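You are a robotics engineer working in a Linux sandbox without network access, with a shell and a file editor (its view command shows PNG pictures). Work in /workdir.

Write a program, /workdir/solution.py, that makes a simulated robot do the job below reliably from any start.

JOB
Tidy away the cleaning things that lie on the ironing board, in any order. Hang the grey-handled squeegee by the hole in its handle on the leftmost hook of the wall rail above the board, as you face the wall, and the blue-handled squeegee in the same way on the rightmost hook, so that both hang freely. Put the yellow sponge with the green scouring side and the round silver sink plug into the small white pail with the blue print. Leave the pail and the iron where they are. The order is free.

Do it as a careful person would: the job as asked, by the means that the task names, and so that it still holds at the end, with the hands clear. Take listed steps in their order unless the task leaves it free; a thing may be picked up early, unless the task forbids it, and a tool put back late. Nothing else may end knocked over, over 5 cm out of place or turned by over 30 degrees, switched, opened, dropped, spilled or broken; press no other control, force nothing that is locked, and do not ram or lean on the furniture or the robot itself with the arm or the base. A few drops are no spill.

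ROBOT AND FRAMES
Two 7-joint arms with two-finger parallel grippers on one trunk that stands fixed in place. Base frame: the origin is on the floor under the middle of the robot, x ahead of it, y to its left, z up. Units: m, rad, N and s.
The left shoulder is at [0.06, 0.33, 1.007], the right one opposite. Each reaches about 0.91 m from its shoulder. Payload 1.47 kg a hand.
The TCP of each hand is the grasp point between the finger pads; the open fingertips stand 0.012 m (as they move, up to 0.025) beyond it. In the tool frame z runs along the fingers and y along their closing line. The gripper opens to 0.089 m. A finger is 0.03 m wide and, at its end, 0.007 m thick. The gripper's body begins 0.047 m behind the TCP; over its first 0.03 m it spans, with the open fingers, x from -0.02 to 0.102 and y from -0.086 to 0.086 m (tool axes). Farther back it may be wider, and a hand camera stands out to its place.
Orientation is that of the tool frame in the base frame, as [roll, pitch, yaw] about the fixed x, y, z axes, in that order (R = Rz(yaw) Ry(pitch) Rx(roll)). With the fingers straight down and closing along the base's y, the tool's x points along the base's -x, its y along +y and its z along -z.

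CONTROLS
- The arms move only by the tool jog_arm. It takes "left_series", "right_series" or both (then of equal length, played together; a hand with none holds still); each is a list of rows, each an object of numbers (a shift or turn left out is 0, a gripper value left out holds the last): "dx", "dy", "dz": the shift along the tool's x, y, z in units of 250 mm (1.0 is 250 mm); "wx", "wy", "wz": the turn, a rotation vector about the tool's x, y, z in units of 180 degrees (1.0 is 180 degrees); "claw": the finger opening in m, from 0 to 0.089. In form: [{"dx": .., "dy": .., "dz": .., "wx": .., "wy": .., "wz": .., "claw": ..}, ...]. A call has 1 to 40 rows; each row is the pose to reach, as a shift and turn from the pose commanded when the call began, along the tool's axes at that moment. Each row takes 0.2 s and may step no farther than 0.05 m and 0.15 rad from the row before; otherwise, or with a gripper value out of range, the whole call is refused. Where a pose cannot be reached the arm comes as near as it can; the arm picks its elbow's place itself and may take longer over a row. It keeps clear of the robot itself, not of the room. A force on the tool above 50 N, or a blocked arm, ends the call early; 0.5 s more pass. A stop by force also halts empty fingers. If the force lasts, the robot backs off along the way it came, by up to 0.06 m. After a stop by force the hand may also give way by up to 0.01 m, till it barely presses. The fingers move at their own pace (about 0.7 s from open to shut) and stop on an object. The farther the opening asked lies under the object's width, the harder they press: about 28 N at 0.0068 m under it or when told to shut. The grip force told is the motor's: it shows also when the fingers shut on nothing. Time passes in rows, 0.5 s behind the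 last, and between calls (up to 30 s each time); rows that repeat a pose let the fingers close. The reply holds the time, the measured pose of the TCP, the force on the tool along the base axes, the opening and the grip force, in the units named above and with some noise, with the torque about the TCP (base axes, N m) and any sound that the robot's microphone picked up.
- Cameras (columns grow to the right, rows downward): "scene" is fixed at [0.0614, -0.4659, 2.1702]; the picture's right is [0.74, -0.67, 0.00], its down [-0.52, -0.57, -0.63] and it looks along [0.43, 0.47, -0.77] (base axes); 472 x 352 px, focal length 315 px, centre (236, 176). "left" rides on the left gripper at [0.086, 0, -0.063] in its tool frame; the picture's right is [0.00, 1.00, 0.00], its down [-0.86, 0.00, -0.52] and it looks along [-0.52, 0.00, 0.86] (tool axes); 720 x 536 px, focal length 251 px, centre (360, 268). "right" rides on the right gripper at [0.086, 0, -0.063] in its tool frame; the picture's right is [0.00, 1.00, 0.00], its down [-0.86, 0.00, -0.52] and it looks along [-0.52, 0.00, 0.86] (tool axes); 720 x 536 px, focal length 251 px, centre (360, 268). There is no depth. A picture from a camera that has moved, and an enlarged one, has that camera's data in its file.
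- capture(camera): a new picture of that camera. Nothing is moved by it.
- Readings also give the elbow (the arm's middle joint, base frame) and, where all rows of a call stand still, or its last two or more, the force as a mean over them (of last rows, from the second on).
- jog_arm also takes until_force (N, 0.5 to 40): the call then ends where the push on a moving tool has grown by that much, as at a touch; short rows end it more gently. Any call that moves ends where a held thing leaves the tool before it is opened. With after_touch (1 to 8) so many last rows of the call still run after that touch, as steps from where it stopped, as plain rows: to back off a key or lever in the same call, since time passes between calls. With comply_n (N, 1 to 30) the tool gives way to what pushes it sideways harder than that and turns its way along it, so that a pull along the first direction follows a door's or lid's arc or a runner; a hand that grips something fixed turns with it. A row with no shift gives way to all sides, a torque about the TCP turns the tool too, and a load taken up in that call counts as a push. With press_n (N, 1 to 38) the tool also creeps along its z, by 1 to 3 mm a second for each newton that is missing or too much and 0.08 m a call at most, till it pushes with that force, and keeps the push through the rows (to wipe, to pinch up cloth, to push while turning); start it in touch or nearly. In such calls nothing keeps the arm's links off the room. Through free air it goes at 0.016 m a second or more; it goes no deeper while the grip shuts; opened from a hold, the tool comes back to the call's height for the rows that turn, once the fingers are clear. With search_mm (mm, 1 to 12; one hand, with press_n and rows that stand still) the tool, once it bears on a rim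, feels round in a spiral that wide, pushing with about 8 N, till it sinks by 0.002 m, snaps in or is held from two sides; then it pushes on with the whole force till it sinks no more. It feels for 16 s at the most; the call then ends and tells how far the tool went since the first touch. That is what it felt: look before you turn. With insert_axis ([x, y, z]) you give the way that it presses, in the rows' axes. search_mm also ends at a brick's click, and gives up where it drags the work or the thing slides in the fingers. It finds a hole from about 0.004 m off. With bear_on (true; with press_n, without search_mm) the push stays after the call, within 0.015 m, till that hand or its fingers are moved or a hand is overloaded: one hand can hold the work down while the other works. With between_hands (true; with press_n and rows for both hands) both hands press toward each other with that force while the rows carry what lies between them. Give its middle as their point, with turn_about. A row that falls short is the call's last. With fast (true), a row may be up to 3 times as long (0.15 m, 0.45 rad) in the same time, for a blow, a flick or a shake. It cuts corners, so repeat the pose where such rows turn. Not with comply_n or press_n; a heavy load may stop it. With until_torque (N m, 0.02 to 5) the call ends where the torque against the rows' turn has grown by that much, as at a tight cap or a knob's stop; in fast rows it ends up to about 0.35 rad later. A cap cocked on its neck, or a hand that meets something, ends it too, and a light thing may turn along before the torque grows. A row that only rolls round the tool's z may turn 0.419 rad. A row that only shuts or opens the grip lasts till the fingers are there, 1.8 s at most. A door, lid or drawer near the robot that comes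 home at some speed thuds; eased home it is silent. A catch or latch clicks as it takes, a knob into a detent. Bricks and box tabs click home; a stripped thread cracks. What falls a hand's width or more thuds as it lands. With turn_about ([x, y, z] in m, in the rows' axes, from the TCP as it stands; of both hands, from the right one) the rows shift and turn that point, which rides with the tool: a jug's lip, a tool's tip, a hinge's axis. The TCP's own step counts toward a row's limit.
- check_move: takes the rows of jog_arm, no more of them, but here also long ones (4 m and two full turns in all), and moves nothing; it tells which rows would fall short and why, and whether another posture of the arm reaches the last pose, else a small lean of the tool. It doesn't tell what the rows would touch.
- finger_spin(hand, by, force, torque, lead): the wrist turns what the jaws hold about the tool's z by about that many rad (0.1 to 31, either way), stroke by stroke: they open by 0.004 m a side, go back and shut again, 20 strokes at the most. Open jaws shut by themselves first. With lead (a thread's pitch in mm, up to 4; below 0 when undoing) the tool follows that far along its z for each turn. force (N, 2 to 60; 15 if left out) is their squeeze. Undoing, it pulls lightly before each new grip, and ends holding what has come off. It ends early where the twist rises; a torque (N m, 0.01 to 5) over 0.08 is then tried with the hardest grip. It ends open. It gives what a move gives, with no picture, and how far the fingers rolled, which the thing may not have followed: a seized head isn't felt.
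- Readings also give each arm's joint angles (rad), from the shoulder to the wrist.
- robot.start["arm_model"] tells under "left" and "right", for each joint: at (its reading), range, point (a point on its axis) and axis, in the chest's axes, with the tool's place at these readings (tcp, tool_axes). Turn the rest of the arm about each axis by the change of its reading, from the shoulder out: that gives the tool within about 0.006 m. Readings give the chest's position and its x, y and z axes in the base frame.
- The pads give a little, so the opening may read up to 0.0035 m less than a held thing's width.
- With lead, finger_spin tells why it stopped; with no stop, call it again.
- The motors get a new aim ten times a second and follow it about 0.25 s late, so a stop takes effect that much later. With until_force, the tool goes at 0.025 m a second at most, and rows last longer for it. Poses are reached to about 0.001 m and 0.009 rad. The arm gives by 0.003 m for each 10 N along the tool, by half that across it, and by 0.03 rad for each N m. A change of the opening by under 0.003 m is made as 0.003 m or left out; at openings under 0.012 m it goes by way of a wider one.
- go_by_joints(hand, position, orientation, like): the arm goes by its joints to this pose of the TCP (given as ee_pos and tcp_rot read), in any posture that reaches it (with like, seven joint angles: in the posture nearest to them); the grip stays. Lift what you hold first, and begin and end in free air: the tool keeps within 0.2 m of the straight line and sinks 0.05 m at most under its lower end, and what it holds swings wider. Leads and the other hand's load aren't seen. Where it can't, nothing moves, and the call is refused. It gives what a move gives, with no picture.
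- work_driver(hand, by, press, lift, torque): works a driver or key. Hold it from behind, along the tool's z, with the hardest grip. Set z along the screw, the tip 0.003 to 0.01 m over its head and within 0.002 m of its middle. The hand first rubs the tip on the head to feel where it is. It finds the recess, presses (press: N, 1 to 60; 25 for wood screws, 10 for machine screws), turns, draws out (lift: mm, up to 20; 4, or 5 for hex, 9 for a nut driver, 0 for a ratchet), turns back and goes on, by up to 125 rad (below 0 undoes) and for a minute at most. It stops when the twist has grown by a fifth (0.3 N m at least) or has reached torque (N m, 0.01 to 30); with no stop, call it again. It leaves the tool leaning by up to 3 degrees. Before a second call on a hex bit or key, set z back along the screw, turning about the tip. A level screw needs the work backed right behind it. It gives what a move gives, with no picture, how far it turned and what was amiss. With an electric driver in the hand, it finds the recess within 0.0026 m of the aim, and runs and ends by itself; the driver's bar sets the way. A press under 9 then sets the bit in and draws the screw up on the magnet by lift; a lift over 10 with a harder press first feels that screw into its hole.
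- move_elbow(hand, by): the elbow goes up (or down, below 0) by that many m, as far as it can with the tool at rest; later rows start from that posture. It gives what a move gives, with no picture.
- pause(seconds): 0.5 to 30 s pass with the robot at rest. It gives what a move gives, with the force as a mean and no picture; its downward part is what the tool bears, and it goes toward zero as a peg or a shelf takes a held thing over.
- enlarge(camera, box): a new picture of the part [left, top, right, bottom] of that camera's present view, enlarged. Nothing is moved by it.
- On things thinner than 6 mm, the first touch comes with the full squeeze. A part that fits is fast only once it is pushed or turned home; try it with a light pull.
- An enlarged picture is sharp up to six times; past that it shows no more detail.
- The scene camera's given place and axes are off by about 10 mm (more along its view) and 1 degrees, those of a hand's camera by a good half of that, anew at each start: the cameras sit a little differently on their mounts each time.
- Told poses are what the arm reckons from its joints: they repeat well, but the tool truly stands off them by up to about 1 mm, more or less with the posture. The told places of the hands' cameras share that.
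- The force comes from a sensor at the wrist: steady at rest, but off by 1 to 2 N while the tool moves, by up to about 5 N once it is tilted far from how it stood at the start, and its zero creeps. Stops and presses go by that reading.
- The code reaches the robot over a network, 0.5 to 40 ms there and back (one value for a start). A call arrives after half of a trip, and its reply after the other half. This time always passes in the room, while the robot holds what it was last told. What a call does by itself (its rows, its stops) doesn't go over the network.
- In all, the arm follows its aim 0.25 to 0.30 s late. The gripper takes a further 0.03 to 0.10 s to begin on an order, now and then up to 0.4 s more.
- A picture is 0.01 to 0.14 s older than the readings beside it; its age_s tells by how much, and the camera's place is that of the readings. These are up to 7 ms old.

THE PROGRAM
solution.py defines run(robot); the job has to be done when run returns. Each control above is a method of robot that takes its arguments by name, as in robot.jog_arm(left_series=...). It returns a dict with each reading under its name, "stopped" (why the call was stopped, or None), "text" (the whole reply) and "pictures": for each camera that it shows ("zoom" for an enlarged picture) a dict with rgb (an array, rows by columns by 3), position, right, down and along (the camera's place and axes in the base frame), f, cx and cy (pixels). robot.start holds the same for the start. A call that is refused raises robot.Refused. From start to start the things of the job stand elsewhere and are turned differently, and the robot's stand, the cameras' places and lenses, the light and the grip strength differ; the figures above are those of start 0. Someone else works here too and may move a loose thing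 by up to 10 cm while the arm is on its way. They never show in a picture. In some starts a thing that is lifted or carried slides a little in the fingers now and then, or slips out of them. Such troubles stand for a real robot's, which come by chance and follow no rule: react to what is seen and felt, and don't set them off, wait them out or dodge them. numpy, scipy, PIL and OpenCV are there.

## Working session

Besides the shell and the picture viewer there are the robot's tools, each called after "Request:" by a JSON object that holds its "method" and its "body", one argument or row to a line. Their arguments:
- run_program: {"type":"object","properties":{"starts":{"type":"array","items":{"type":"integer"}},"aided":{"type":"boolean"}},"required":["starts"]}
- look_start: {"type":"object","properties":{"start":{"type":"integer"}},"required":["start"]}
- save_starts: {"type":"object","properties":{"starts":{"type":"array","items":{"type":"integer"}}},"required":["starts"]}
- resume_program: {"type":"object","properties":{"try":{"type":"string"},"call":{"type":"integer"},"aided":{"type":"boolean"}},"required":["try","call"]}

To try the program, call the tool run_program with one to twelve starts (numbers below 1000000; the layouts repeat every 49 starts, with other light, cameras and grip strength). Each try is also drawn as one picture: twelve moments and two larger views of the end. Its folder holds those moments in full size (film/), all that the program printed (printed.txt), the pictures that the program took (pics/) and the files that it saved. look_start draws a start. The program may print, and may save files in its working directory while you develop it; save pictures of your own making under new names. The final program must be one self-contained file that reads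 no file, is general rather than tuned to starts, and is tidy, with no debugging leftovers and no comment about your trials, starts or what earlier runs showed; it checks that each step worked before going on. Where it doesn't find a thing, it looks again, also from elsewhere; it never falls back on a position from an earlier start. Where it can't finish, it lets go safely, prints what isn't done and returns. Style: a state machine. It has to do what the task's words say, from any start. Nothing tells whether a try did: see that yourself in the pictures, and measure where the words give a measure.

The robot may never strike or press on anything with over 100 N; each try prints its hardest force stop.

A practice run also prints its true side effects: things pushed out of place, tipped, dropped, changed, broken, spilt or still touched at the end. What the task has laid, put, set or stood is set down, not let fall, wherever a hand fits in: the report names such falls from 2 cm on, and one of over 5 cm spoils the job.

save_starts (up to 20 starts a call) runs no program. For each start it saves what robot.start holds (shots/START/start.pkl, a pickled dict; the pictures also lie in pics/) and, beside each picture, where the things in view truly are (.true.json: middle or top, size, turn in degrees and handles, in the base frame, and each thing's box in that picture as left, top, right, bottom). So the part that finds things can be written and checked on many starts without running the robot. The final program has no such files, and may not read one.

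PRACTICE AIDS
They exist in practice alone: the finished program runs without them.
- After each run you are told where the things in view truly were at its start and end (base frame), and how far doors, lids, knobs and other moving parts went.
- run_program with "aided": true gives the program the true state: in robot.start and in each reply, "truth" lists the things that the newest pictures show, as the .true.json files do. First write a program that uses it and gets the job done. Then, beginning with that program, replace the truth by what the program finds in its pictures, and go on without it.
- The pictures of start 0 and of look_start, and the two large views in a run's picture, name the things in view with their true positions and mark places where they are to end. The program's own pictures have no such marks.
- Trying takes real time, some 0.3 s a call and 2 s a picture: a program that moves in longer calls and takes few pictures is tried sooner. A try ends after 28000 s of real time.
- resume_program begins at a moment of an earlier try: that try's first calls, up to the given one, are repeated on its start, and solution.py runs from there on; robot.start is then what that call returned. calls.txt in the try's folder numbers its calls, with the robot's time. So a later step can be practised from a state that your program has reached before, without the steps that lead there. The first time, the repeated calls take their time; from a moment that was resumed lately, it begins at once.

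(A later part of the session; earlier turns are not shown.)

```bash
cd /workdir; mkdir -p dev view; cat > dev/summ.py <<'E'
import json,pickle,sys,glob,os
for s in sorted(int(os.path.basename(p)) for p in glob.glob('shots/*')):
    d=pickle.load(open(f'shots/{s}/start.pkl','rb'))
    t=json.load(open(f'shots/{s}/pics/000_scene.true.json'))['things']
    print('---',s,d['left_ee_pos'],d['right_ee_pos'],d['chest position'],d['pictures']['scene']['position'],d['pictures']['scene']['f'],d['pictures']['left']['f'],d['pictures']['right']['f'])
    for th in sorted(t,key=lambda a:a['name']):
        if th['name'] in('wool wash bottle',): continue
        print('   ',th['name'],th.get('centre',th.get('top')),th.get('size'),th.get('yaw'),th.get('handles'),th.get('now',''))
E
python3 dev/summ.py | head -230
```

```text
--- 0 [0.3274, 0.3299, 1.2298] [0.3269, -0.3299, 1.2294] [-0.0, 0.0001, 1.007] [ 0.0614 -0.4659  2.1702] 314.9 251.4 251.4
    iron heat dial [0.425, 0.647, 0.939] None None [[0.425, 0.647, 0.94]] 0.0
    left laundry hook rail hook [0.64, 0.2, 1.555] [0.008, 0.015] -90.0 None 
    pail handle [0.477, 0.144, 0.949] None None [[0.47, 0.17, 0.931]] -0.0
    plug [0.338, 0.026, 0.893] [0.068, 0.068, 0.027] 4.0 [[0.338, 0.026, 0.902]] 
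    right laundry hook rail hook [0.64, -0.3, 1.555] [0.008, 0.015] -90.0 None 
    sponge [0.261, 0.147, 0.895] [0.095, 0.065, 0.032] 52.0 None 
    squeegee [0.392, 0.414, 0.892] [0.25, 0.18, 0.025] 116.0 [[0.422, 0.429, 0.891]] 
    squeegee [0.379, -0.135, 0.892] [0.25, 0.18, 0.025] -10.0 [[0.373, -0.168, 0.891]] 
    yogurt pail [0.489, 0.098, 0.937] [0.162, 0.162, 0.115] -165.0 None 
--- 1 [0.3272, 0.3306, 1.2297] [0.3268, -0.3298, 1.2294] [0.0, 0.0, 1.0071] [-0.2221 -0.5377  2.0896] 294.3 251.4 251.4
    iron [0.352, 0.529, 0.936] [0.28, 0.115, 0.151] 0.0 [[0.362, 0.529, 0.989]] 
    iron heat dial [0.367, 0.529, 0.939] None None [[0.367, 0.529, 0.94]] 0.0
    left laundry hook rail hook [0.64, 0.15, 1.555] [0.008, 0.015] -90.0 None 
    pail handle [0.396, 0.033, 0.949] None None [[0.369, 0.039, 0.931]] -0.0
    plug [0.201, -0.183, 0.893] [0.068, 0.068, 0.027] 177.0 [[0.201, -0.183, 0.902]] 
    right laundry hook rail hook [0.64, -0.35, 1.555] [0.008, 0.015] -90.0 None 
    sponge [0.268, 0.043, 0.895] [0.095, 0.065, 0.032] -141.0 None 
    squeegee [0.301, 0.267, 0.892] [0.25, 0.18, 0.025] -156.0 [[0.288, 0.298, 0.891]] 
    squeegee [0.418, -0.252, 0.892] [0.25, 0.18, 0.025] -69.0 [[0.387, -0.264, 0.891]] 
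    yogurt pail [0.442, 0.023, 0.937] [0.162, 0.162, 0.115] -102.0 None 
--- 2 [0.3271, 0.3301, 1.2295] [0.327, -0.3299, 1.2295] [-0.0001, -0.0, 1.0068] [ 0.5354 -0.5991  2.1834] 303.9 251.4 251.4
    iron [0.481, 0.529, 0.936] [0.28, 0.115, 0.151] 0.0 [[0.491, 0.529, 0.989]] 
    iron heat dial [0.496, 0.529, 0.939] None None [[0.496, 0.529, 0.94]] 0.0
    left laundry hook rail hook [0.64, 0.15, 1.555] [0.008, 0.015] -90.0 None 
    plug [0.352, -0.142, 0.893] [0.068, 0.068, 0.027] 178.0 [[0.352, -0.142, 0.902]] 
    right laundry hook rail hook [0.64, -0.35, 1.555] [0.008, 0.015] -90.0 None 
    sponge [0.392, 0.032, 0.895] [0.095, 0.065, 0.032] 111.0 None 
    squeegee [0.536, 0.283, 0.892] [0.25, 0.18, 0.025] -167.0 [[0.528, 0.316, 0.891]] 
    squeegee [0.56, -0.235, 0.892] [0.25, 0.18, 0.025] 173.0 [[0.564, -0.202, 0.891]] 
    yogurt pail [0.551, 0.0, 0.937] [0.162, 0.162, 0.115] -90.0 None 
--- 3 [0.327, 0.3304, 1.2294] [0.3272, -0.3302, 1.2296] [-0.0, 0.0, 1.007] [-0.1405 -0.5001  2.1017] 332.2 251.4 251.4
    cedar balls box [0.497, 0.668, 1.43] [0.1, 0.06, 0.14] -93.0 None 
    iron heat dial [0.475, 0.614, 0.939] None None [[0.475, 0.614, 0.94]] 0.0
    left laundry hook rail hook [0.69, 0.1, 1.555] [0.008, 0.015] -90.0 None 
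    pail handle [0.515, 0.071, 0.949] None None [[0.488, 0.063, 0.931]] -0.0
    plug [0.307, -0.013, 0.893] [0.068, 0.068, 0.027] 175.0 [[0.307, -0.013, 0.902]] 
    right laundry hook rail hook [0.69, -0.4, 1.555] [0.008, 0.015] -90.0 None 
    sponge [0.326, 0.098, 0.895] [0.095, 0.065, 0.032] -12.0 None 
    squeegee [0.511, 0.345, 0.892] [0.25, 0.18, 0.025] -72.0 [[0.479, 0.335, 0.891]] 
    squeegee [0.47, -0.194, 0.892] [0.25, 0.18, 0.025] 6.0 [[0.473, -0.227, 0.891]] 
    yogurt pail [0.56, 0.084, 0.937] [0.162, 0.162, 0.115] -73.0 None 
--- 4 [0.3269, 0.3303, 1.2295] [0.3274, -0.3305, 1.2289] [0.0001, 0.0, 1.0069] [0.3535 0.7021 2.1399] 286.6 251.4 251.4
    iron [0.46, 0.475, 0.936] [0.28, 0.115, 0.151] 0.0 [[0.47, 0.475, 0.989]] 
    iron heat dial [0.475, 0.475, 0.939] None None [[0.475, 0.475, 0.94]] 0.0
    left laundry hook rail hook [0.69, 0.2, 1.555] [0.008, 0.015] -90.0 None 
    pail handle [0.483, -0.054, 0.949] None None [[0.455, -0.054, 0.931]] -0.0
    plug [0.304, -0.252, 0.893] [0.068, 0.068, 0.027] 18.0 [[0.304, -0.252, 0.902]] 
    right laundry hook rail hook [0.69, -0.3, 1.555] [0.008, 0.015] -90.0 None 
    sponge [0.37, -0.042, 0.895] [0.095, 0.065, 0.032] 51.0 None 
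    squeegee [0.451, 0.224, 0.892] [0.25, 0.18, 0.025] -133.0 [[0.427, 0.247, 0.891]] 
    squeegee [0.523, -0.289, 0.892] [0.25, 0.18, 0.025] 22.0 [[0.535, -0.32, 0.891]] 
    yogurt pail [0.53, -0.054, 0.937] [0.162, 0.162, 0.115] -90.0 None 
--- 5 [0.327, 0.331, 1.2297] [0.3269, -0.3297, 1.2293] [0.0, 0.0002, 1.0069] [-0.0577 -0.6057  2.0991] 322.2 251.4 251.4
    cedar balls box [0.497, 0.668, 1.43] [0.1, 0.06, 0.14] -93.0 None 
    iron [0.364, 0.479, 0.936] [0.28, 0.115, 0.151] 0.0 [[0.374, 0.479, 0.989]] 
    iron heat dial [0.379, 0.479, 0.939] None None [[0.379, 0.479, 0.94]] 0.0
    left laundry hook rail hook [0.69, 0.1, 1.555] [0.008, 0.015] -90.0 None 
    pail handle [0.387, -0.05, 0.949] None None [[0.359, -0.05, 0.931]] -0.0
    plug [0.264, -0.082, 0.893] [0.068, 0.068, 0.027] 52.0 [[0.264, -0.082, 0.902]] 
    right laundry hook rail hook [0.69, -0.4, 1.555] [0.008, 0.015] -90.0 None 
    sponge [0.244, 0.03, 0.895] [0.095, 0.065, 0.032] 0.0 None 
    squeegee [0.367, 0.257, 0.892] [0.25, 0.18, 0.025] -1.0 [[0.367, 0.224, 0.891]] 
    squeegee [0.364, -0.28, 0.892] [0.25, 0.18, 0.025] -90.0 [[0.331, -0.28, 0.891]] 
    yogurt pail [0.434, -0.05, 0.937] [0.162, 0.162, 0.115] -90.0 None 
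--- 6 [0.3273, 0.3305, 1.2292] [0.327, -0.3299, 1.2294] [0.0, 0.0, 1.007] [-0.3084  0.5128  2.0628] 300.3 251.4 251.4
    iron heat dial [0.375, 0.643, 0.939] None None [[0.375, 0.643, 0.94]] 0.0
    left laundry hook rail hook [0.59, 0.2, 1.555] [0.008, 0.015] -90.0 None 
    pail handle [0.447, 0.116, 0.949] None None [[0.45, 0.088, 0.931]] -0.0
    plug [0.24, 0.034, 0.893] [0.068, 0.068, 0.027] -90.0 [[0.24, 0.034, 0.902]] 
    right laundry hook rail hook [0.59, -0.3, 1.555] [0.008, 0.015] -90.0 None 
    sponge [0.22, 0.148, 0.895] [0.095, 0.065, 0.032] 35.0 None 
    squeegee [0.351, 0.415, 0.892] [0.25, 0.18, 0.025] 179.0 [[0.352, 0.448, 0.891]] 
    squeegee [0.348, -0.128, 0.892] [0.25, 0.18, 0.025] 174.0 [[0.352, -0.095, 0.891]] 
    yogurt pail [0.442, 0.163, 0.937] [0.162, 0.162, 0.115] 6.0 None 
--- 7 [0.327, 0.3303, 1.2297] [0.3268, -0.3301, 1.2295] [0.0, 0.0002, 1.0069] [0.3948 0.6712 2.1393] 281.0 251.4 251.4
    iron [0.51, 0.491, 0.936] [0.28, 0.115, 0.151] 0.0 [[0.52, 0.491, 0.989]] 
    iron heat dial [0.525, 0.491, 0.939] None None [[0.525, 0.491, 0.94]] 0.0
    left laundry hook rail hook [0.74, 0.15, 1.555] [0.008, 0.015] -90.0 None 
    plug [0.358, -0.134, 0.893] [0.068, 0.068, 0.027] 147.0 [[0.358, -0.134, 0.902]] 
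    right laundry hook rail hook [0.74, -0.35, 1.555] [0.008, 0.015] -90.0 None 
    sponge [0.399, -0.013, 0.895] [0.095, 0.065, 0.032] -21.0 None 
    squeegee [0.466, 0.25, 0.892] [0.25, 0.18, 0.025] 173.0 [[0.47, 0.283, 0.891]] 
    squeegee [0.579, -0.323, 0.892] [0.25, 0.18, 0.025] 4.0 [[0.581, -0.356, 0.891]] 
    yogurt pail [0.58, -0.038, 0.937] [0.162, 0.162, 0.115] -90.0 None 
--- 8 [0.3269, 0.3303, 1.2296] [0.3271, -0.3298, 1.229] [0.0, 0.0001, 1.0069] [-0.1571  0.9635  2.2492] 447.4 251.4 251.4
    iron [0.41, 0.579, 0.936] [0.28, 0.115, 0.151] 0.0 [[0.42, 0.579, 0.989]] 
    iron heat dial [0.425, 0.579, 0.939] None None [[0.425, 0.579, 0.94]] 0.0
    left laundry hook rail hook [0.64, 0.25, 1.555] [0.008, 0.015] -90.0 None 
    pail handle [0.433, 0.05, 0.949] None None [[0.405, 0.05, 0.931]] -0.0
    plug [0.332, -0.007, 0.893] [0.068, 0.068, 0.027] -172.0 [[0.332, -0.007, 0.902]] 
    right laundry hook rail hook [0.64, -0.25, 1.555] [0.008, 0.015] -90.0 None 
    sponge [0.334, 0.084, 0.895] [0.095, 0.065, 0.032] -5.0 None 
    squeegee [0.484, 0.305, 0.892] [0.25, 0.18, 0.025] 46.0 [[0.508, 0.282, 0.891]] 
    squeegee [0.385, -0.23, 0.892] [0.25, 0.18, 0.025] 42.0 [[0.407, -0.255, 0.891]] 
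    yogurt pail [0.48, 0.05, 0.937] [0.162, 0.162, 0.115] -90.0 None 
--- 9 [0.3279, 0.3306, 1.2287] [0.3271, -0.3302, 1.2293] [0.0001, -0.0001, 1.0071] [-0.1477 -0.557   2.129 ] 332.8 251.4 251.4
    cedar balls box [0.497, 0.568, 1.43] [0.1, 0.06, 0.14] -93.0 None 
    cedar balls box [0.577, 0.569, 1.43] [0.1, 0.06, 0.14] -89.0 None 
    iron [0.46, 0.541, 0.936] [0.28, 0.115, 0.151] 0.0 [[0.47, 0.541, 0.989]] 
    iron heat dial [0.475, 0.541, 0.939] None None [[0.475, 0.541, 0.94]] 0.0
    ironing starch bottle [0.505, 0.675, 1.47] [0.068, 0.068, 0.22] -75.0 None 
    left laundry hook rail hook [0.69, 0.0, 1.555] [0.008, 0.015] -90.0 None 
    plug [0.334, -0.018, 0.893] [0.068, 0.068, 0.027] -105.0 [[0.334, -0.018, 0.902]] 
    right laundry hook rail hook [0.69, -0.5, 1.555] [0.008, 0.015] -90.0 None 
    sponge [0.315, 0.097, 0.895] [0.095, 0.065, 0.032] -71.0 None 
    squeegee [0.393, 0.313, 0.892] [0.25, 0.18, 0.025] 30.0 [[0.41, 0.284, 0.891]] 
    squeegee [0.367, -0.213, 0.892] [0.25, 0.18, 0.025] -4.0 [[0.365, -0.246, 0.891]] 
    yogurt pail [0.562, 0.045, 0.937] [0.162, 0.162, 0.115] 116.0 None 
--- 10 [0.3268, 0.3297, 1.2294] [0.327, -0.3301, 1.2295] [0.0, 0.0001, 1.007] [-0.0994 -0.5514  2.0372] 288.8 251.4 251.4
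    iron [0.41, 0.545, 0.936] [0.28, 0.115, 0.151] 0.0 [[0.42, 0.545, 0.989]] 
    iron heat dial [0.425, 0.545, 0.939] None None [[0.425, 0.545, 0.94]] 0.0
    left laundry hook rail hook [0.64, 0.2, 1.555] [0.008, 0.015] -90.0 None 
    pail handle [0.433, 0.016, 0.949] None None [[0.405, 0.016, 0.931]] -0.0
    plug [0.337, -0.046, 0.893] [0.068, 0.068, 0.027] 65.0 [[0.337, -0.046, 0.902]] 
    right laundry hook rail hook [0.64, -0.3, 1.555] [0.008, 0.015] -90.0 None 
    sponge [0.316, 0.058, 0.895] [0.095, 0.065, 0.032] 6.0 None 
    squeegee [0.397, 0.324, 0.892] [0.25, 0.18, 0.025] -155.0 [[0.383, 0.354, 0.891]] 
    squeegee [0.377, -0.228, 0.892] [0.25, 0.18, 0.025] -168.0 [[0.37, -0.195, 0.891]] 
    yogurt pail [0.48, 0.016, 0.937] [0.162, 0.162, 0.115] -90.0 None 
--- 11 [0.3268, 0.3301, 1.2298] [0.3271, -0.3298, 1.2294] [0.0, 0.0, 1.0069] [-0.1456 -0.4767  2.1644] 270.6 251.4 251.4
    cedar balls box [0.497, 0.668, 1.43] [0.1, 0.06, 0.14] -93.0 None 
    iron [0.347, 0.479, 0.936] [0.28, 0.115, 0.151] 0.0 [[0.357, 0.479, 0.989]] 
    iron heat dial [0.362, 0.479, 0.939] None None [[0.362, 0.479, 0.94]] 0.0
    left laundry hook rail hook [0.69, 0.1, 1.555] [0.008, 0.015] -90.0 None 
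    pail handle [0.397, 0.024, 0.949] None None [[0.393, 0.051, 0.931]] -0.0
    plug [0.197, -0.285, 0.893] [0.068, 0.068, 0.027] 83.0 [[0.197, -0.285, 0.902]] 
    right laundry hook rail hook [0.69, -0.4, 1.555] [0.008, 0.015] -90.0 None 
    sponge [0.23, -0.03, 0.895] [0.095, 0.065, 0.032] 165.0 None 
    squeegee [0.332, 0.234, 0.892] [0.25, 0.18, 0.025] -136.0 [[0.309, 0.258, 0.891]] 
    squeegee [0.415, -0.264, 0.892] [0.25, 0.18, 0.025] 3.0 [[0.417, -0.297, 0.891]] 
    yogurt pail [0.403, -0.023, 0.937] [0.162, 0.162, 0.115] -172.0 None 
--- 12 [0.3277, 0.3304, 1.2298] [0.3269, -0.3298, 1.2299] [-0.0001, 0.0, 1.007] [-0.1344  0.5583  2.1613] 294.4 251.4 251.4
    iron heat dial [0.365, 0.629, 0.939] None None [[0.365, 0.629, 0.94]] 0.0
    left laundry hook rail hook [0.64, 0.25, 1.555] [0.008, 0.015] -90.0 None 
    pail handle [0.462, 0.145, 0.949] None None [[0.469, 0.172, 0.931]] -0.0
    plug [0.203, -0.026, 0.893] [0.068, 0.068, 0.027] -95.0 [[0.203, -0.026, 0.902]] 
    right laundry hook rail hook [0.64, -0.25, 1.555] [0.008, 0.015] -90.0 None 
    sponge [0.268, 0.09, 0.895] [0.095, 0.065, 0.032] -22.0 None 
    squeegee [0.321, 0.364, 0.892] [0.25, 0.18, 0.025] 19.0 [[0.332, 0.332, 0.891]] 
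    squeegee [0.392, -0.173, 0.892] [0.25, 0.18, 0.025] -73.0 [[0.36, -0.182, 0.891]] 
    yogurt pail [0.451, 0.099, 0.937] [0.162, 0.162, 0.115] 166.0 None 
--- 13 [0.3268, 0.3304, 1.2294] [0.327, -0.3296, 1.2292] [0.0001, 0.0, 1.0072] [0.1848 0.918  1.8731] 264.0 251.4 251.4
    left laundry hook rail hook [0.74, 0.15, 1.555] [0.008, 0.015] -90.0 None 
    pail handle [0.508, 0.174, 0.949] None None [[0.481, 0.182, 0.931]] -0.0
    plug [0.384, 0.214, 0.893] [0.068, 0.068, 0.027] 75.0 [[0.384, 0.214, 0.902]] 
    right laundry hook rail hook [0.74, -0.35, 1.555] [0.008, 0.015] -90.0 None 
    sponge [0.351, 0.363, 0.895] [0.095, 0.065, 0.032] -97.0 None 
    squeegee [0.563, 0.392, 0.892] [0.25, 0.18, 0.025] 174.0 [[0.567, 0.425, 0.891]] 
    squeegee [0.542, -0.107, 0.892] [0.25, 0.18, 0.025] -73.0 [[0.51, -0.117, 0.891]] 
    yogurt pail [0.553, 0.16, 0.937] [0.162, 0.162, 0.115] -107.0 None 
--- 14 [0.3264, 0.3302, 1.23] [0.3266, -0.33, 1.2296] [-0.0001, -0.0, 1.0072] [0.0196 0.6293 2.0412] 297.8 251.4 251.4
    iron [0.51, 0.517, 0.936] [0.28, 0.115, 0.151] 0.0 [[0.52, 0.517, 0.989]] 
    iron heat dial [0.525, 0.517, 0.939] None None [[0.525, 0.517, 0.94]] 0.0
    left laundry hook rail hook [0.74, 0.25, 1.555] [0.008, 0.015] -90.0 None 
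    plug [0.35, -0.027, 0.893] [0.068, 0.068, 0.027] 173.0 [[0.35, -0.027, 0.902]] 
    right laundry hook rail hook [0.74, -0.25, 1.555] [0.008, 0.015] -90.0 None 
    sponge [0.39, 0.068, 0.895] [0.095, 0.065, 0.032] 0.0 None 
    squeegee [0.436, 0.265, 0.892] [0.25, 0.18, 0.025] 107.0 [[0.468, 0.275, 0.891]] 
    squeegee [0.479, -0.2, 0.892] [0.25, 0.18, 0.025] 179.0 [[0.48, -0.167, 0.891]] 
    yogurt pail [0.58, -0.012, 0.937] [0.162, 0.162, 0.115] -90.0 None 
--- 15 [0.3269, 0.3301, 1.2295] [0.3272, -0.33, 1.2294] [0.0001, 0.0, 1.0072] [0.2533 0.5953 2.1741] 340.5 251.4 251.4
    iron [0.41, 0.5, 0.936] [0.28, 0.115, 0.151] 0.0 [[0.42, 0.5, 0.989]] 
    iron heat dial [0.425, 0.5, 0.939] None None [[0.425, 0.5, 0.94]] 0.0
    left laundry hook rail hook [0.64, 0.25, 1.555] [0.008, 0.015] -90.0 None 
    pail handle [0.433, -0.029, 0.949] None None [[0.405, -0.029, 0.931]] -0.0
    plug [0.324, -0.05, 0.893] [0.068, 0.068, 0.027] -166.0 [[0.324, -0.05, 0.902]] 
    right laundry hook rail hook [0.64, -0.25, 1.555] [0.008, 0.015] -90.0 None 
    sponge [0.29, 0.051, 0.895] [0.095, 0.065, 0.032] 0.0 None 
    squeegee [0.467, 0.251, 0.892] [0.25, 0.18, 0.025] -32.0 [[0.449, 0.223, 0.891]] 
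    squeegee [0.423, -0.275, 0.892] [0.25, 0.18, 0.025] -91.0 [[0.39, -0.275, 0.891]] 
    yogurt pail [0.48, -0.029, 0.937] [0.162, 0.162, 0.115] -90.0 None 
--- 16 [0.3272, 0.3309, 1.2299] [0.3272, -0.3294, 1.2288] [0.0001, 0.0001, 1.007] [-0.0081 -0.4591  2.1484] 300.4 251.4 251.4
    left laundry hook rail hook [0.64, 0.25, 1.555] [0.008, 0.015] -90.0 None 
    pail handle [0.433, 0.176, 0.949] None None [[0.405, 0.176, 0.931]] -0.0
    plug [0.298, -0.054, 0.893] [0.068, 0.068, 0.027] -14.0 [[0.298, -0.054, 0.902]] 
    right laundry hook rail hook [0.64, -0.25, 1.555] [0.008, 0.015] -90.0 None 
    sponge [0.255, 0.238, 0.895] [0.095, 0.065, 0.032] 84.0 None 
    squeegee [0.447, 0.467, 0.892] [0.25, 0.18, 0.025] 137.0 [[0.47, 0.491, 0.891]] 
    squeegee [0.457, -0.087, 0.892] [0.25, 0.18, 0.025] 97.0 [[0.49, -0.083, 0.891]] 
    yogurt pail [0.48, 0.176, 0.937] [0.162, 0.162, 0.115] -90.0 None 
--- 17 [0.3269, 0.3305, 1.2293] [0.327, -0.3302, 1.2295] [-0.0001, 0.0, 1.0072] [0.1724 0.5964 2.1415] 293.0 251.4 251.4
    iron [0.46, 0.56, 0.936] [0.28, 0.115, 0.151] 0.0 [[0.47, 0.56, 0.989]] 
    iron heat dial [0.475, 0.56, 0.939] None None [[0.475, 0.56, 0.94]] 0.0
    left laundry hook rail hook [0.69, 0.1, 1.555] [0.008, 0.015] -90.0 None 
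    plug [0.305, -0.061, 0.893] [0.068, 0.068, 0.027] 39.0 [[0.305, -0.061, 0.902]] 
    right laundry hook rail hook [0.69, -0.4, 1.555] [0.008, 0.015] -90.0 None 
    sponge [0.331, 0.076, 0.895] [0.095, 0.065, 0.032] 152.0 None 
    squeegee [0.5, 0.266, 0.892] [0.25, 0.18, 0.025] 8.0 [[0.504, 0.233, 0.891]] 
    squeegee [0.46, -0.199, 0.892] [0.25, 0.18, 0.025] -90.0 [[0.427, -0.199, 0.891]] 
    yogurt pail [0.506, 0.025, 0.937] [0.162, 0.162, 0.115] 88.0 None 
--- 18 [0.3269, 0.3303, 1.2298] [0.3272, -0.3301, 1.23] [-0.0001, 0.0, 1.007] [0.6503 0.5328 2.0937] 282.6 251.4 251.4
    ironing board [0.471, -0.3, 0.439] [1.251, 0.38, 0.881] -135.0 [[0.339, -0.169, 0.864]] 
    left laundry hook rail hook [0.7, -0.276, 1.555] [0.008, 0.015] -135.0 None 
    pail handle [0.558, -0.25, 0.949] None None [[0.538, -0.231, 0.931]] -0.0
    plug [0.245, -0.324, 0.893] [0.068, 0.068, 0.027] -139.0 [[0.245, -0.324, 0.902]] 
    right laundry hook rail hook [0.346, -0.629, 1.555] [0.008, 0.015] -135.0 None 
    sponge [0.469, -0.094, 0.895] [0.095, 0.065, 0.032] 49.0 None 
    squeegee [0.747, -0.103, 0.892] [0.25, 0.18, 0.025] -21.0 [[0.736, -0.134, 0.891]] 
    squeegee [0.329, -0.442, 0.892] [0.25, 0.18, 0.025] -135.0 [[0.305, -0.418, 0.891]] 
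    yogurt pail [0.592, -0.284, 0.937] [0.162, 0.162, 0.115] -134.0 None 
--- 19 [0.3269, 0.3302, 1.2292] [0.3265, -0.3297, 1.2296] [-0.0, 0.0001, 1.007] [0.4613 0.7058 2.0975] 272.9 251.4 251.4
    iron heat dial [0.625, 0.499, 0.939] None None [[0.625, 0.499, 0.94]] 0.0
    left laundry hook rail hook [0.84, 0.25, 1.555] [0.008, 0.015] -90.0 None 
    plug [0.457, -0.076, 0.893] [0.068, 0.068, 0.027] 168.0 [[0.457, -0.076, 0.902]] 
    right laundry hook rail hook [0.84, -0.25, 1.555] [0.008, 0.015] -90.0 None 
    sponge [0.49, 0.05, 0.895] [0.095, 0.065, 0.032] 0.0 None 
    squeegee [0.546, 0.261, 0.892] [0.25, 0.18, 0.025] -154.0 [[0.531, 0.291, 0.891]] 
    squeegee [0.581, -0.262, 0.892] [0.25, 0.18, 0.025] 6.0 [[0.585, -0.295, 0.891]] 
    yogurt pail [0.68, -0.03, 0.937] [0.162, 0.162, 0.115] -90.0 None 
--- 20 [0.3272, 0.3303, 1.2292] [0.3268, -0.3301, 1.2295] [-0.0, -0.0001, 1.0069] [-0.0917  0.6691  2.0077] 348.9 251.4 251.4
    cedar balls box [0.497, 0.668, 1.43] [0.1, 0.06, 0.14] -93.0 None 
    iron [0.536, 0.479, 0.936] [0.28, 0.115, 0.151] 0.0 [[0.546, 0.479, 0.989]] 
    iron heat dial [0.551, 0.479, 0.939] None None [[0.551, 0.479, 0.94]] 0.0
    left laundry hook rail hook [0.69, 0.1, 1.555] [0.008, 0.015] -90.0 None 
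    plug [0.386, -0.1, 0.893] [0.068, 0.068, 0.027] -93.0 [[0.386, -0.1, 0.902]] 
    right laundry hook rail hook [0.69, -0.4, 1.555] [0.008, 0.015] -90.0 None 
    sponge [0.416, 0.03, 0.895] [0.095, 0.065, 0.032] 0.0 None 
    squeegee [0.537, 0.246, 0.892] [0.25, 0.18, 0.025] -55.0 [[0.51, 0.227, 0.891]] 
    squeegee [0.572, -0.337, 0.892] [0.25, 0.18, 0.025] 37.0 [[0.592, -0.364, 0.891]] 
    yogurt pail [0.606, -0.05, 0.937] [0.162, 0.162, 0.115] -90.0 None 
--- 21 [0.3267, 0.33, 1.2295] [0.3266, -0.3292, 1.2299] [0.0001, 0.0002, 1.007] [-0.0835 -0.4247  2.179 ] 309.7 251.4 251.4
    cedar balls box [0.497, 0.668, 1.43] [0.1, 0.06, 0.14] -93.0 None 
    iron [0.46, 0.576, 0.936] [0.28, 0.115, 0.151] 0.0 [[0.47, 0.576, 0.989]] 
    iron heat dial [0.475, 0.576, 0.939] None None [[0.475, 0.576, 0.94]] 0.0
    left laundry hook rail hook [0.69, 0.1, 1.555] [0.008, 0.015] -90.0 None 
    plug [0.313, -0.15, 0.893] [0.068, 0.068, 0.027] 16.0 [[0.313, -0.15, 0.902]] 
    right laundry hook rail hook [0.69, -0.4, 1.555] [0.008, 0.015] -90.0 None 
    sponge [0.324, 0.072, 0.895] [0.095, 0.065, 0.032] -97.0 None 
    squeegee [0.393, 0.337, 0.892] [0.25, 0.18, 0.025] -130.0 [[0.367, 0.358, 0.891]] Exception ignored on flushing sys.stdout:
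BrokenPipeError: [Errno 32] Broken pipe
```

```bash
cd /workdir; cat > dev/summ.py <<'E'
import json,pickle,sys,glob,os
for s in sorted(int(os.path.basename(p)) for p in glob.glob('shots/*')):
    if len(sys.argv)>1 and s<int(sys.argv[1]): continue
    d=pickle.load(open(f'shots/{s}/start.pkl','rb'))
    t=json.load(open(f'shots/{s}/pics/000_scene.true.json'))['things']
    o=f"{s}: cam {d['pictures']['scene']['position'].round(2)} "
    for th in sorted(t,key=lambda a:a['name']):
        n=th['name']
        if 'hook' in n: o+=f" {n[0]}H{th['top'][:2]}{th['yaw']:.0f}"
        elif n in('plug','sponge','squeegee','yogurt pail'): o+=f" {n[:2]}{th['centre'][:2]}{th['yaw']:.0f}"
    print(o)
E
python3 dev/summ.py 21
cat > dev/mont.py <<'E'
import sys
from PIL import Image,ImageDraw
def mont(files,out,cols,scale=1.0,labels=None):
    ims=[Image.open(f).convert('RGB') if isinstance(f,str) else Image.fromarray(f) for f in files]
    w=int(max(i.width for i in ims)*scale);h=int(max(i.height for i in ims)*scale)
    rows=(len(ims)+cols-1)//cols
    M=Image.new('RGB',(w*cols,h*rows))
    for k,i in enumerate(ims):
        i=i.resize((int(i.width*scale),int(i.height*scale)),Image.LANCZOS)
        if labels: ImageDraw.Draw(i).text((3,3),str(labels[k]),fill=(255,255,0))
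        M.paste(i,((k%cols)*w,(k//cols)*h))
    M.save(out)
if __name__=='__main__':
    mont(sys.argv[4:],sys.argv[1],int(sys.argv[2]),float(sys.argv[3]),[f[-28:] for f in sys.argv[4:]])
E
python3 dev/mont.py view/a.png 4 1 shots/{1,2,4,6,8,9,13,16,18,19,22,23}/pics/000_scene.png
```

```text
21: cam [-0.08 -0.42  2.18]  lH[0.69, 0.1]-90 pl[0.313, -0.15]16 rH[0.69, -0.4]-90 sp[0.324, 0.072]-97 sq[0.393, 0.337]-130 sq[0.519, -0.184]-177 yo[0.583, 0.055]92
22: cam [-0.21 -0.53  1.95]  lH[0.79, 0.2]-90 pl[0.263, -0.083]-8 rH[0.79, -0.3]-90 sp[0.292, 0.057]-173 sq[0.415, 0.358]-141 sq[0.413, -0.18]-90 yo[0.483, 0.05]-90
23: cam [ 0.43 -0.72  2.13]  lH[0.74, 0.05]-90 pl[0.373, -0.067]-92 rH[0.74, -0.45]-90 sp[0.401, 0.034]174 sq[0.548, 0.323]26 sq[0.564, -0.212]-78 yo[0.56, 0.087]-6
24: cam [-0.07 -0.55  2.07]  lH[0.64, 0.25]-90 pl[0.299, 0.006]17 rH[0.64, -0.25]-90 sp[0.287, 0.121]26 sq[0.377, 0.354]-33 sq[0.403, -0.188]25 yo[0.443, 0.1]-90
25: cam [0.11 0.74 1.96]  lH[0.64, 0.15]-90 pl[0.285, -0.232]81 rH[0.64, -0.35]-90 sp[0.289, -0.083]88 sq[0.354, 0.169]31 sq[0.428, -0.385]6 yo[0.454, -0.132]-160
26: cam [-0.12  0.62  2.05]  lH[0.79, 0.2]-90 pl[0.293, -0.001]-78 rH[0.79, -0.3]-90 sp[0.303, 0.118]-106 sq[0.288, 0.321]-83 sq[0.393, -0.221]19 yo[0.465, 0.086]175
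27: cam [0.08 0.66 2.11]  lH[0.69, 0.25]-90 pl[0.324, -0.081]37 rH[0.69, -0.25]-90 sp[0.334, 0.077]-5 sq[0.534, 0.268]-81 sq[0.48, -0.297]20 yo[0.526, -0.001]-132
28: cam [-0.27  0.61  1.95]  lH[0.64, 0.25]-90 pl[0.192, 0.009]133 rH[0.64, -0.25]-90 sp[0.218, 0.246]6 sq[0.425, 0.345]176 sq[0.291, -0.167]10 yo[0.379, 0.103]97
29: cam [-0.02 -0.6   2.07]  lH[0.64, 0.15]-90 pl[0.252, 0.095]-111 rH[0.64, -0.35]-90 sp[0.29, 0.211]0 sq[0.458, 0.416]18 sq[0.343, -0.104]-156 yo[0.439, 0.137]-88
```

View /workdir/view/a.png

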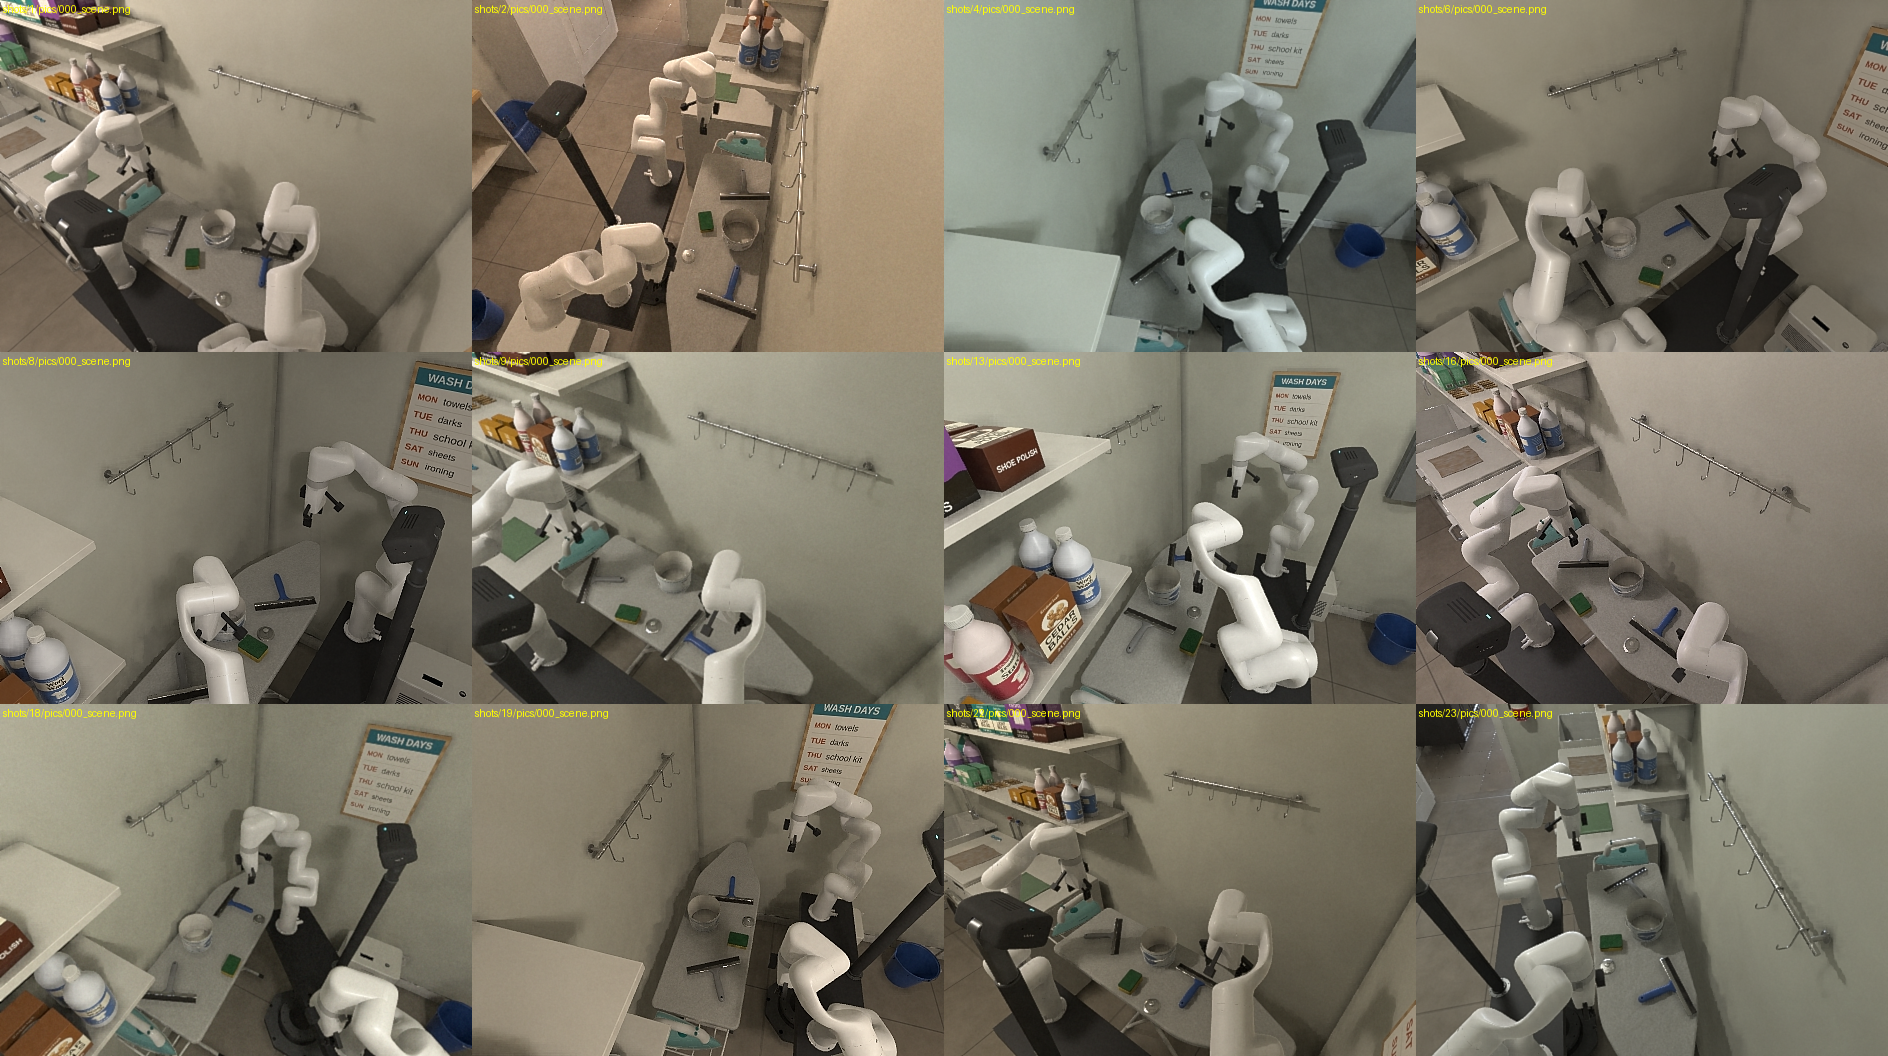

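Request:
{"method": "save_starts", "body": {
  "starts": [30,31,32,33,34,35,36,37,38,39,40,41,42,43,44,45,46,47,48]
}}

```text
shots/30: start.pkl, pics/000_scene.true.json, pics/000_right.true.json, pics/000_left.true.json
shots/31: start.pkl, pics/000_scene.true.json, pics/000_right.true.json, pics/000_left.true.json
shots/32: start.pkl, pics/000_scene.true.json, pics/000_right.true.json, pics/000_left.true.json
shots/33: start.pkl, pics/000_scene.true.json, pics/000_right.true.json, pics/000_left.true.json
shots/34: start.pkl, pics/000_scene.true.json, pics/000_right.true.json, pics/000_left.true.json
shots/35: start.pkl, pics/000_scene.true.json, pics/000_right.true.json, pics/000_left.true.json
shots/36: start.pkl, pics/000_scene.true.json, pics/000_right.true.json, pics/000_left.true.json
shots/37: start.pkl, pics/000_scene.true.json, pics/000_right.true.json, pics/000_left.true.json
shots/38: start.pkl, pics/000_scene.true.json, pics/000_right.true.json, pics/000_left.true.json
shots/39: start.pkl, pics/000_scene.true.json, pics/000_right.true.json, pics/000_left.true.json
shots/40: start.pkl, pics/000_scene.true.json, pics/000_right.true.json, pics/000_left.true.json
shots/41: start.pkl, pics/000_scene.true.json, pics/000_right.true.json, pics/000_left.true.json
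shots/42: start.pkl, pics/000_scene.true.json, pics/000_right.true.json, pics/000_left.true.json
shots/43: start.pkl, pics/000_scene.true.json, pics/000_right.true.json, pics/000_left.true.json
shots/44: start.pkl, pics/000_scene.true.json, pics/000_right.true.json, pics/000_left.true.json
shots/45: start.pkl, pics/000_scene.true.json, pics/000_right.true.json, pics/000_left.true.json
shots/46: start.pkl, pics/000_scene.true.json, pics/000_right.true.json, pics/000_left.true.json
shots/47: start.pkl, pics/000_scene.true.json, pics/000_right.true.json, pics/000_left.true.json
shots/48: start.pkl, pics/000_scene.true.json, pics/000_right.true.json, pics/000_left.true.json
```

```bash
cd /workdir; python3 dev/summ.py 30; python3 dev/mont.py view/a.png 4 0.66 shots/{2,5,13,18,19,26}/pics/000_{right,left}.png
```

```text
30: cam [0.05 0.69 2.07]  lH[0.79, 0.1]-90 pl[0.256, -0.13]-90 rH[0.79, -0.4]-90 sp[0.271, -0.025]82 sq[0.47, 0.237]-111 sq[0.354, -0.281]-180 yo[0.492, -0.048]-175
31: cam [-0.21 -0.56  2.  ]  lH[0.64, 0.15]-90 pl[0.256, 0.028]-7 rH[0.64, -0.35]-90 sp[0.293, 0.189]-166 sq[0.482, 0.382]-161 sq[0.45, -0.069]11 yo[0.512, 0.148]87
32: cam [-0.17  0.57  2.05]  lH[0.74, 0.25]-90 pl[0.231, 0.02]-90 rH[0.74, -0.25]-90 sp[0.228, 0.114]-173 sq[0.408, 0.334]162 sq[0.429, -0.148]175 yo[0.421, 0.1]-90
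33: cam [-0.26 -0.63  1.97]  lH[0.69, 0.0]-90 pl[0.316, -0.05]12 rH[0.69, -0.5]-90 sp[0.349, 0.08]106 sq[0.43, 0.302]169 sq[0.5, -0.192]-87 yo[0.53, 0.041]-90
34: cam [-0.21 -0.51  2.06]  lH[0.79, 0.1]-90 pl[0.259, -0.13]-90 rH[0.79, -0.4]-90 sp[0.245, -0.019]-53 sq[0.313, 0.223]-63 sq[0.379, -0.28]-90 yo[0.449, -0.05]-90
35: cam [-0.34  0.68  1.95]  lH[0.59, 0.2]-90 pl[0.206, -0.106]162 rH[0.59, -0.3]-90 sp[0.199, 0.176]91 sq[0.306, 0.385]-102 sq[0.387, -0.153]-87 yo[0.347, 0.126]-90
36: cam [-0.16 -0.61  1.97]  lH[0.69, 0.2]-90 pl[0.232, -0.205]55 rH[0.69, -0.3]-90 sp[0.224, 0.074]158 sq[0.324, 0.328]-16 sq[0.405, -0.216]-102 yo[0.403, 0.061]107
37: cam [-0.05 -0.55  2.13]  lH[0.59, 0.2]-90 pl[0.213, -0.087]-160 rH[0.59, -0.3]-90 sp[0.21, 0.117]-107 sq[0.353, 0.386]148 sq[0.438, -0.169]104 yo[0.43, 0.094]-90
38: cam [-0.3  -0.6   1.85]  lH[0.64, 0.15]-90 pl[0.264, -0.083]178 rH[0.64, -0.35]-90 sp[0.277, 0.155]103 sq[0.293, 0.373]85 sq[0.416, -0.175]83 yo[0.466, 0.113]-59
39: cam [-0.21 -0.49  2.08]  lH[0.59, 0.2]-90 pl[0.26, -0.136]-69 rH[0.59, -0.3]-90 sp[0.262, -0.022]89 sq[0.407, 0.19]-108 sq[0.315, -0.313]-1 yo[0.415, -0.088]4
40: cam [ 0.58 -0.69  2.09]  lH[0.69, 0.1]-90 pl[0.31, -0.041]-126 rH[0.69, -0.4]-90 sp[0.355, 0.166]180 sq[0.449, 0.434]111 sq[0.519, -0.154]7 yo[0.54, 0.154]146
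41: cam [0.87 0.43 2.17]  lH[0.7, -0.276]-135 pl[0.317, -0.12]-12 rH[0.346, -0.629]-135 sp[0.672, 0.236]-148 sq[0.779, 0.042]94 sq[0.421, -0.295]31 yo[0.612, -0.138]-135
42: cam [ 0.35 -0.58  2.18]  lH[0.64, 0.15]-90 pl[0.385, -0.022]-42 rH[0.64, -0.35]-90 sp[0.357, 0.08]0 sq[0.496, 0.289]-122 sq[0.433, -0.243]20 yo[0.547, 0.0]-90
43: cam [-0.38 -0.58  1.86]  lH[0.64, 0.15]-90 pl[0.298, -0.066]97 rH[0.64, -0.35]-90 sp[0.28, 0.047]120 sq[0.416, 0.282]-173 sq[0.407, -0.317]-7 yo[0.441, -0.021]86
44: cam [-0.04 -0.62  2.03]  lH[0.64, 0.15]-90 pl[0.312, 0.061]109 rH[0.64, -0.35]-90 sp[0.29, 0.171]0 sq[0.446, 0.339]-3 sq[0.338, -0.172]92 yo[0.482, 0.064]-80
45: cam [-0.36  0.68  1.86]  lH[0.64, 0.35]-90 pl[0.254, 0.027]49 rH[0.64, -0.15]-90 sp[0.29, 0.159]0 sq[0.387, 0.347]99 sq[0.451, -0.181]20 yo[0.464, 0.091]-173
46: cam [ 0.41 -0.56  2.2 ]  lH[0.79, 0.2]-90 pl[0.255, -0.04]-3 rH[0.79, -0.3]-90 sp[0.227, 0.322]120 sq[0.444, 0.306]-80 sq[0.37, -0.219]-7 yo[0.436, 0.028]-53
47: cam [-0.01  0.8   1.85]  lH[0.69, 0.2]-90 pl[0.362, -0.095]-159 rH[0.69, -0.3]-90 sp[0.355, 0.017]-103 sq[0.498, 0.255]58 sq[0.4, -0.283]-6 yo[0.571, -0.052]-69
48: cam [-0.26 -0.55  2.01]  lH[0.64, 0.15]-90 pl[0.263, -0.156]96 rH[0.64, -0.35]-90 sp[0.283, 0.064]15 sq[0.467, 0.314]-97 sq[0.477, -0.214]-74 yo[0.497, 0.048]0
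```

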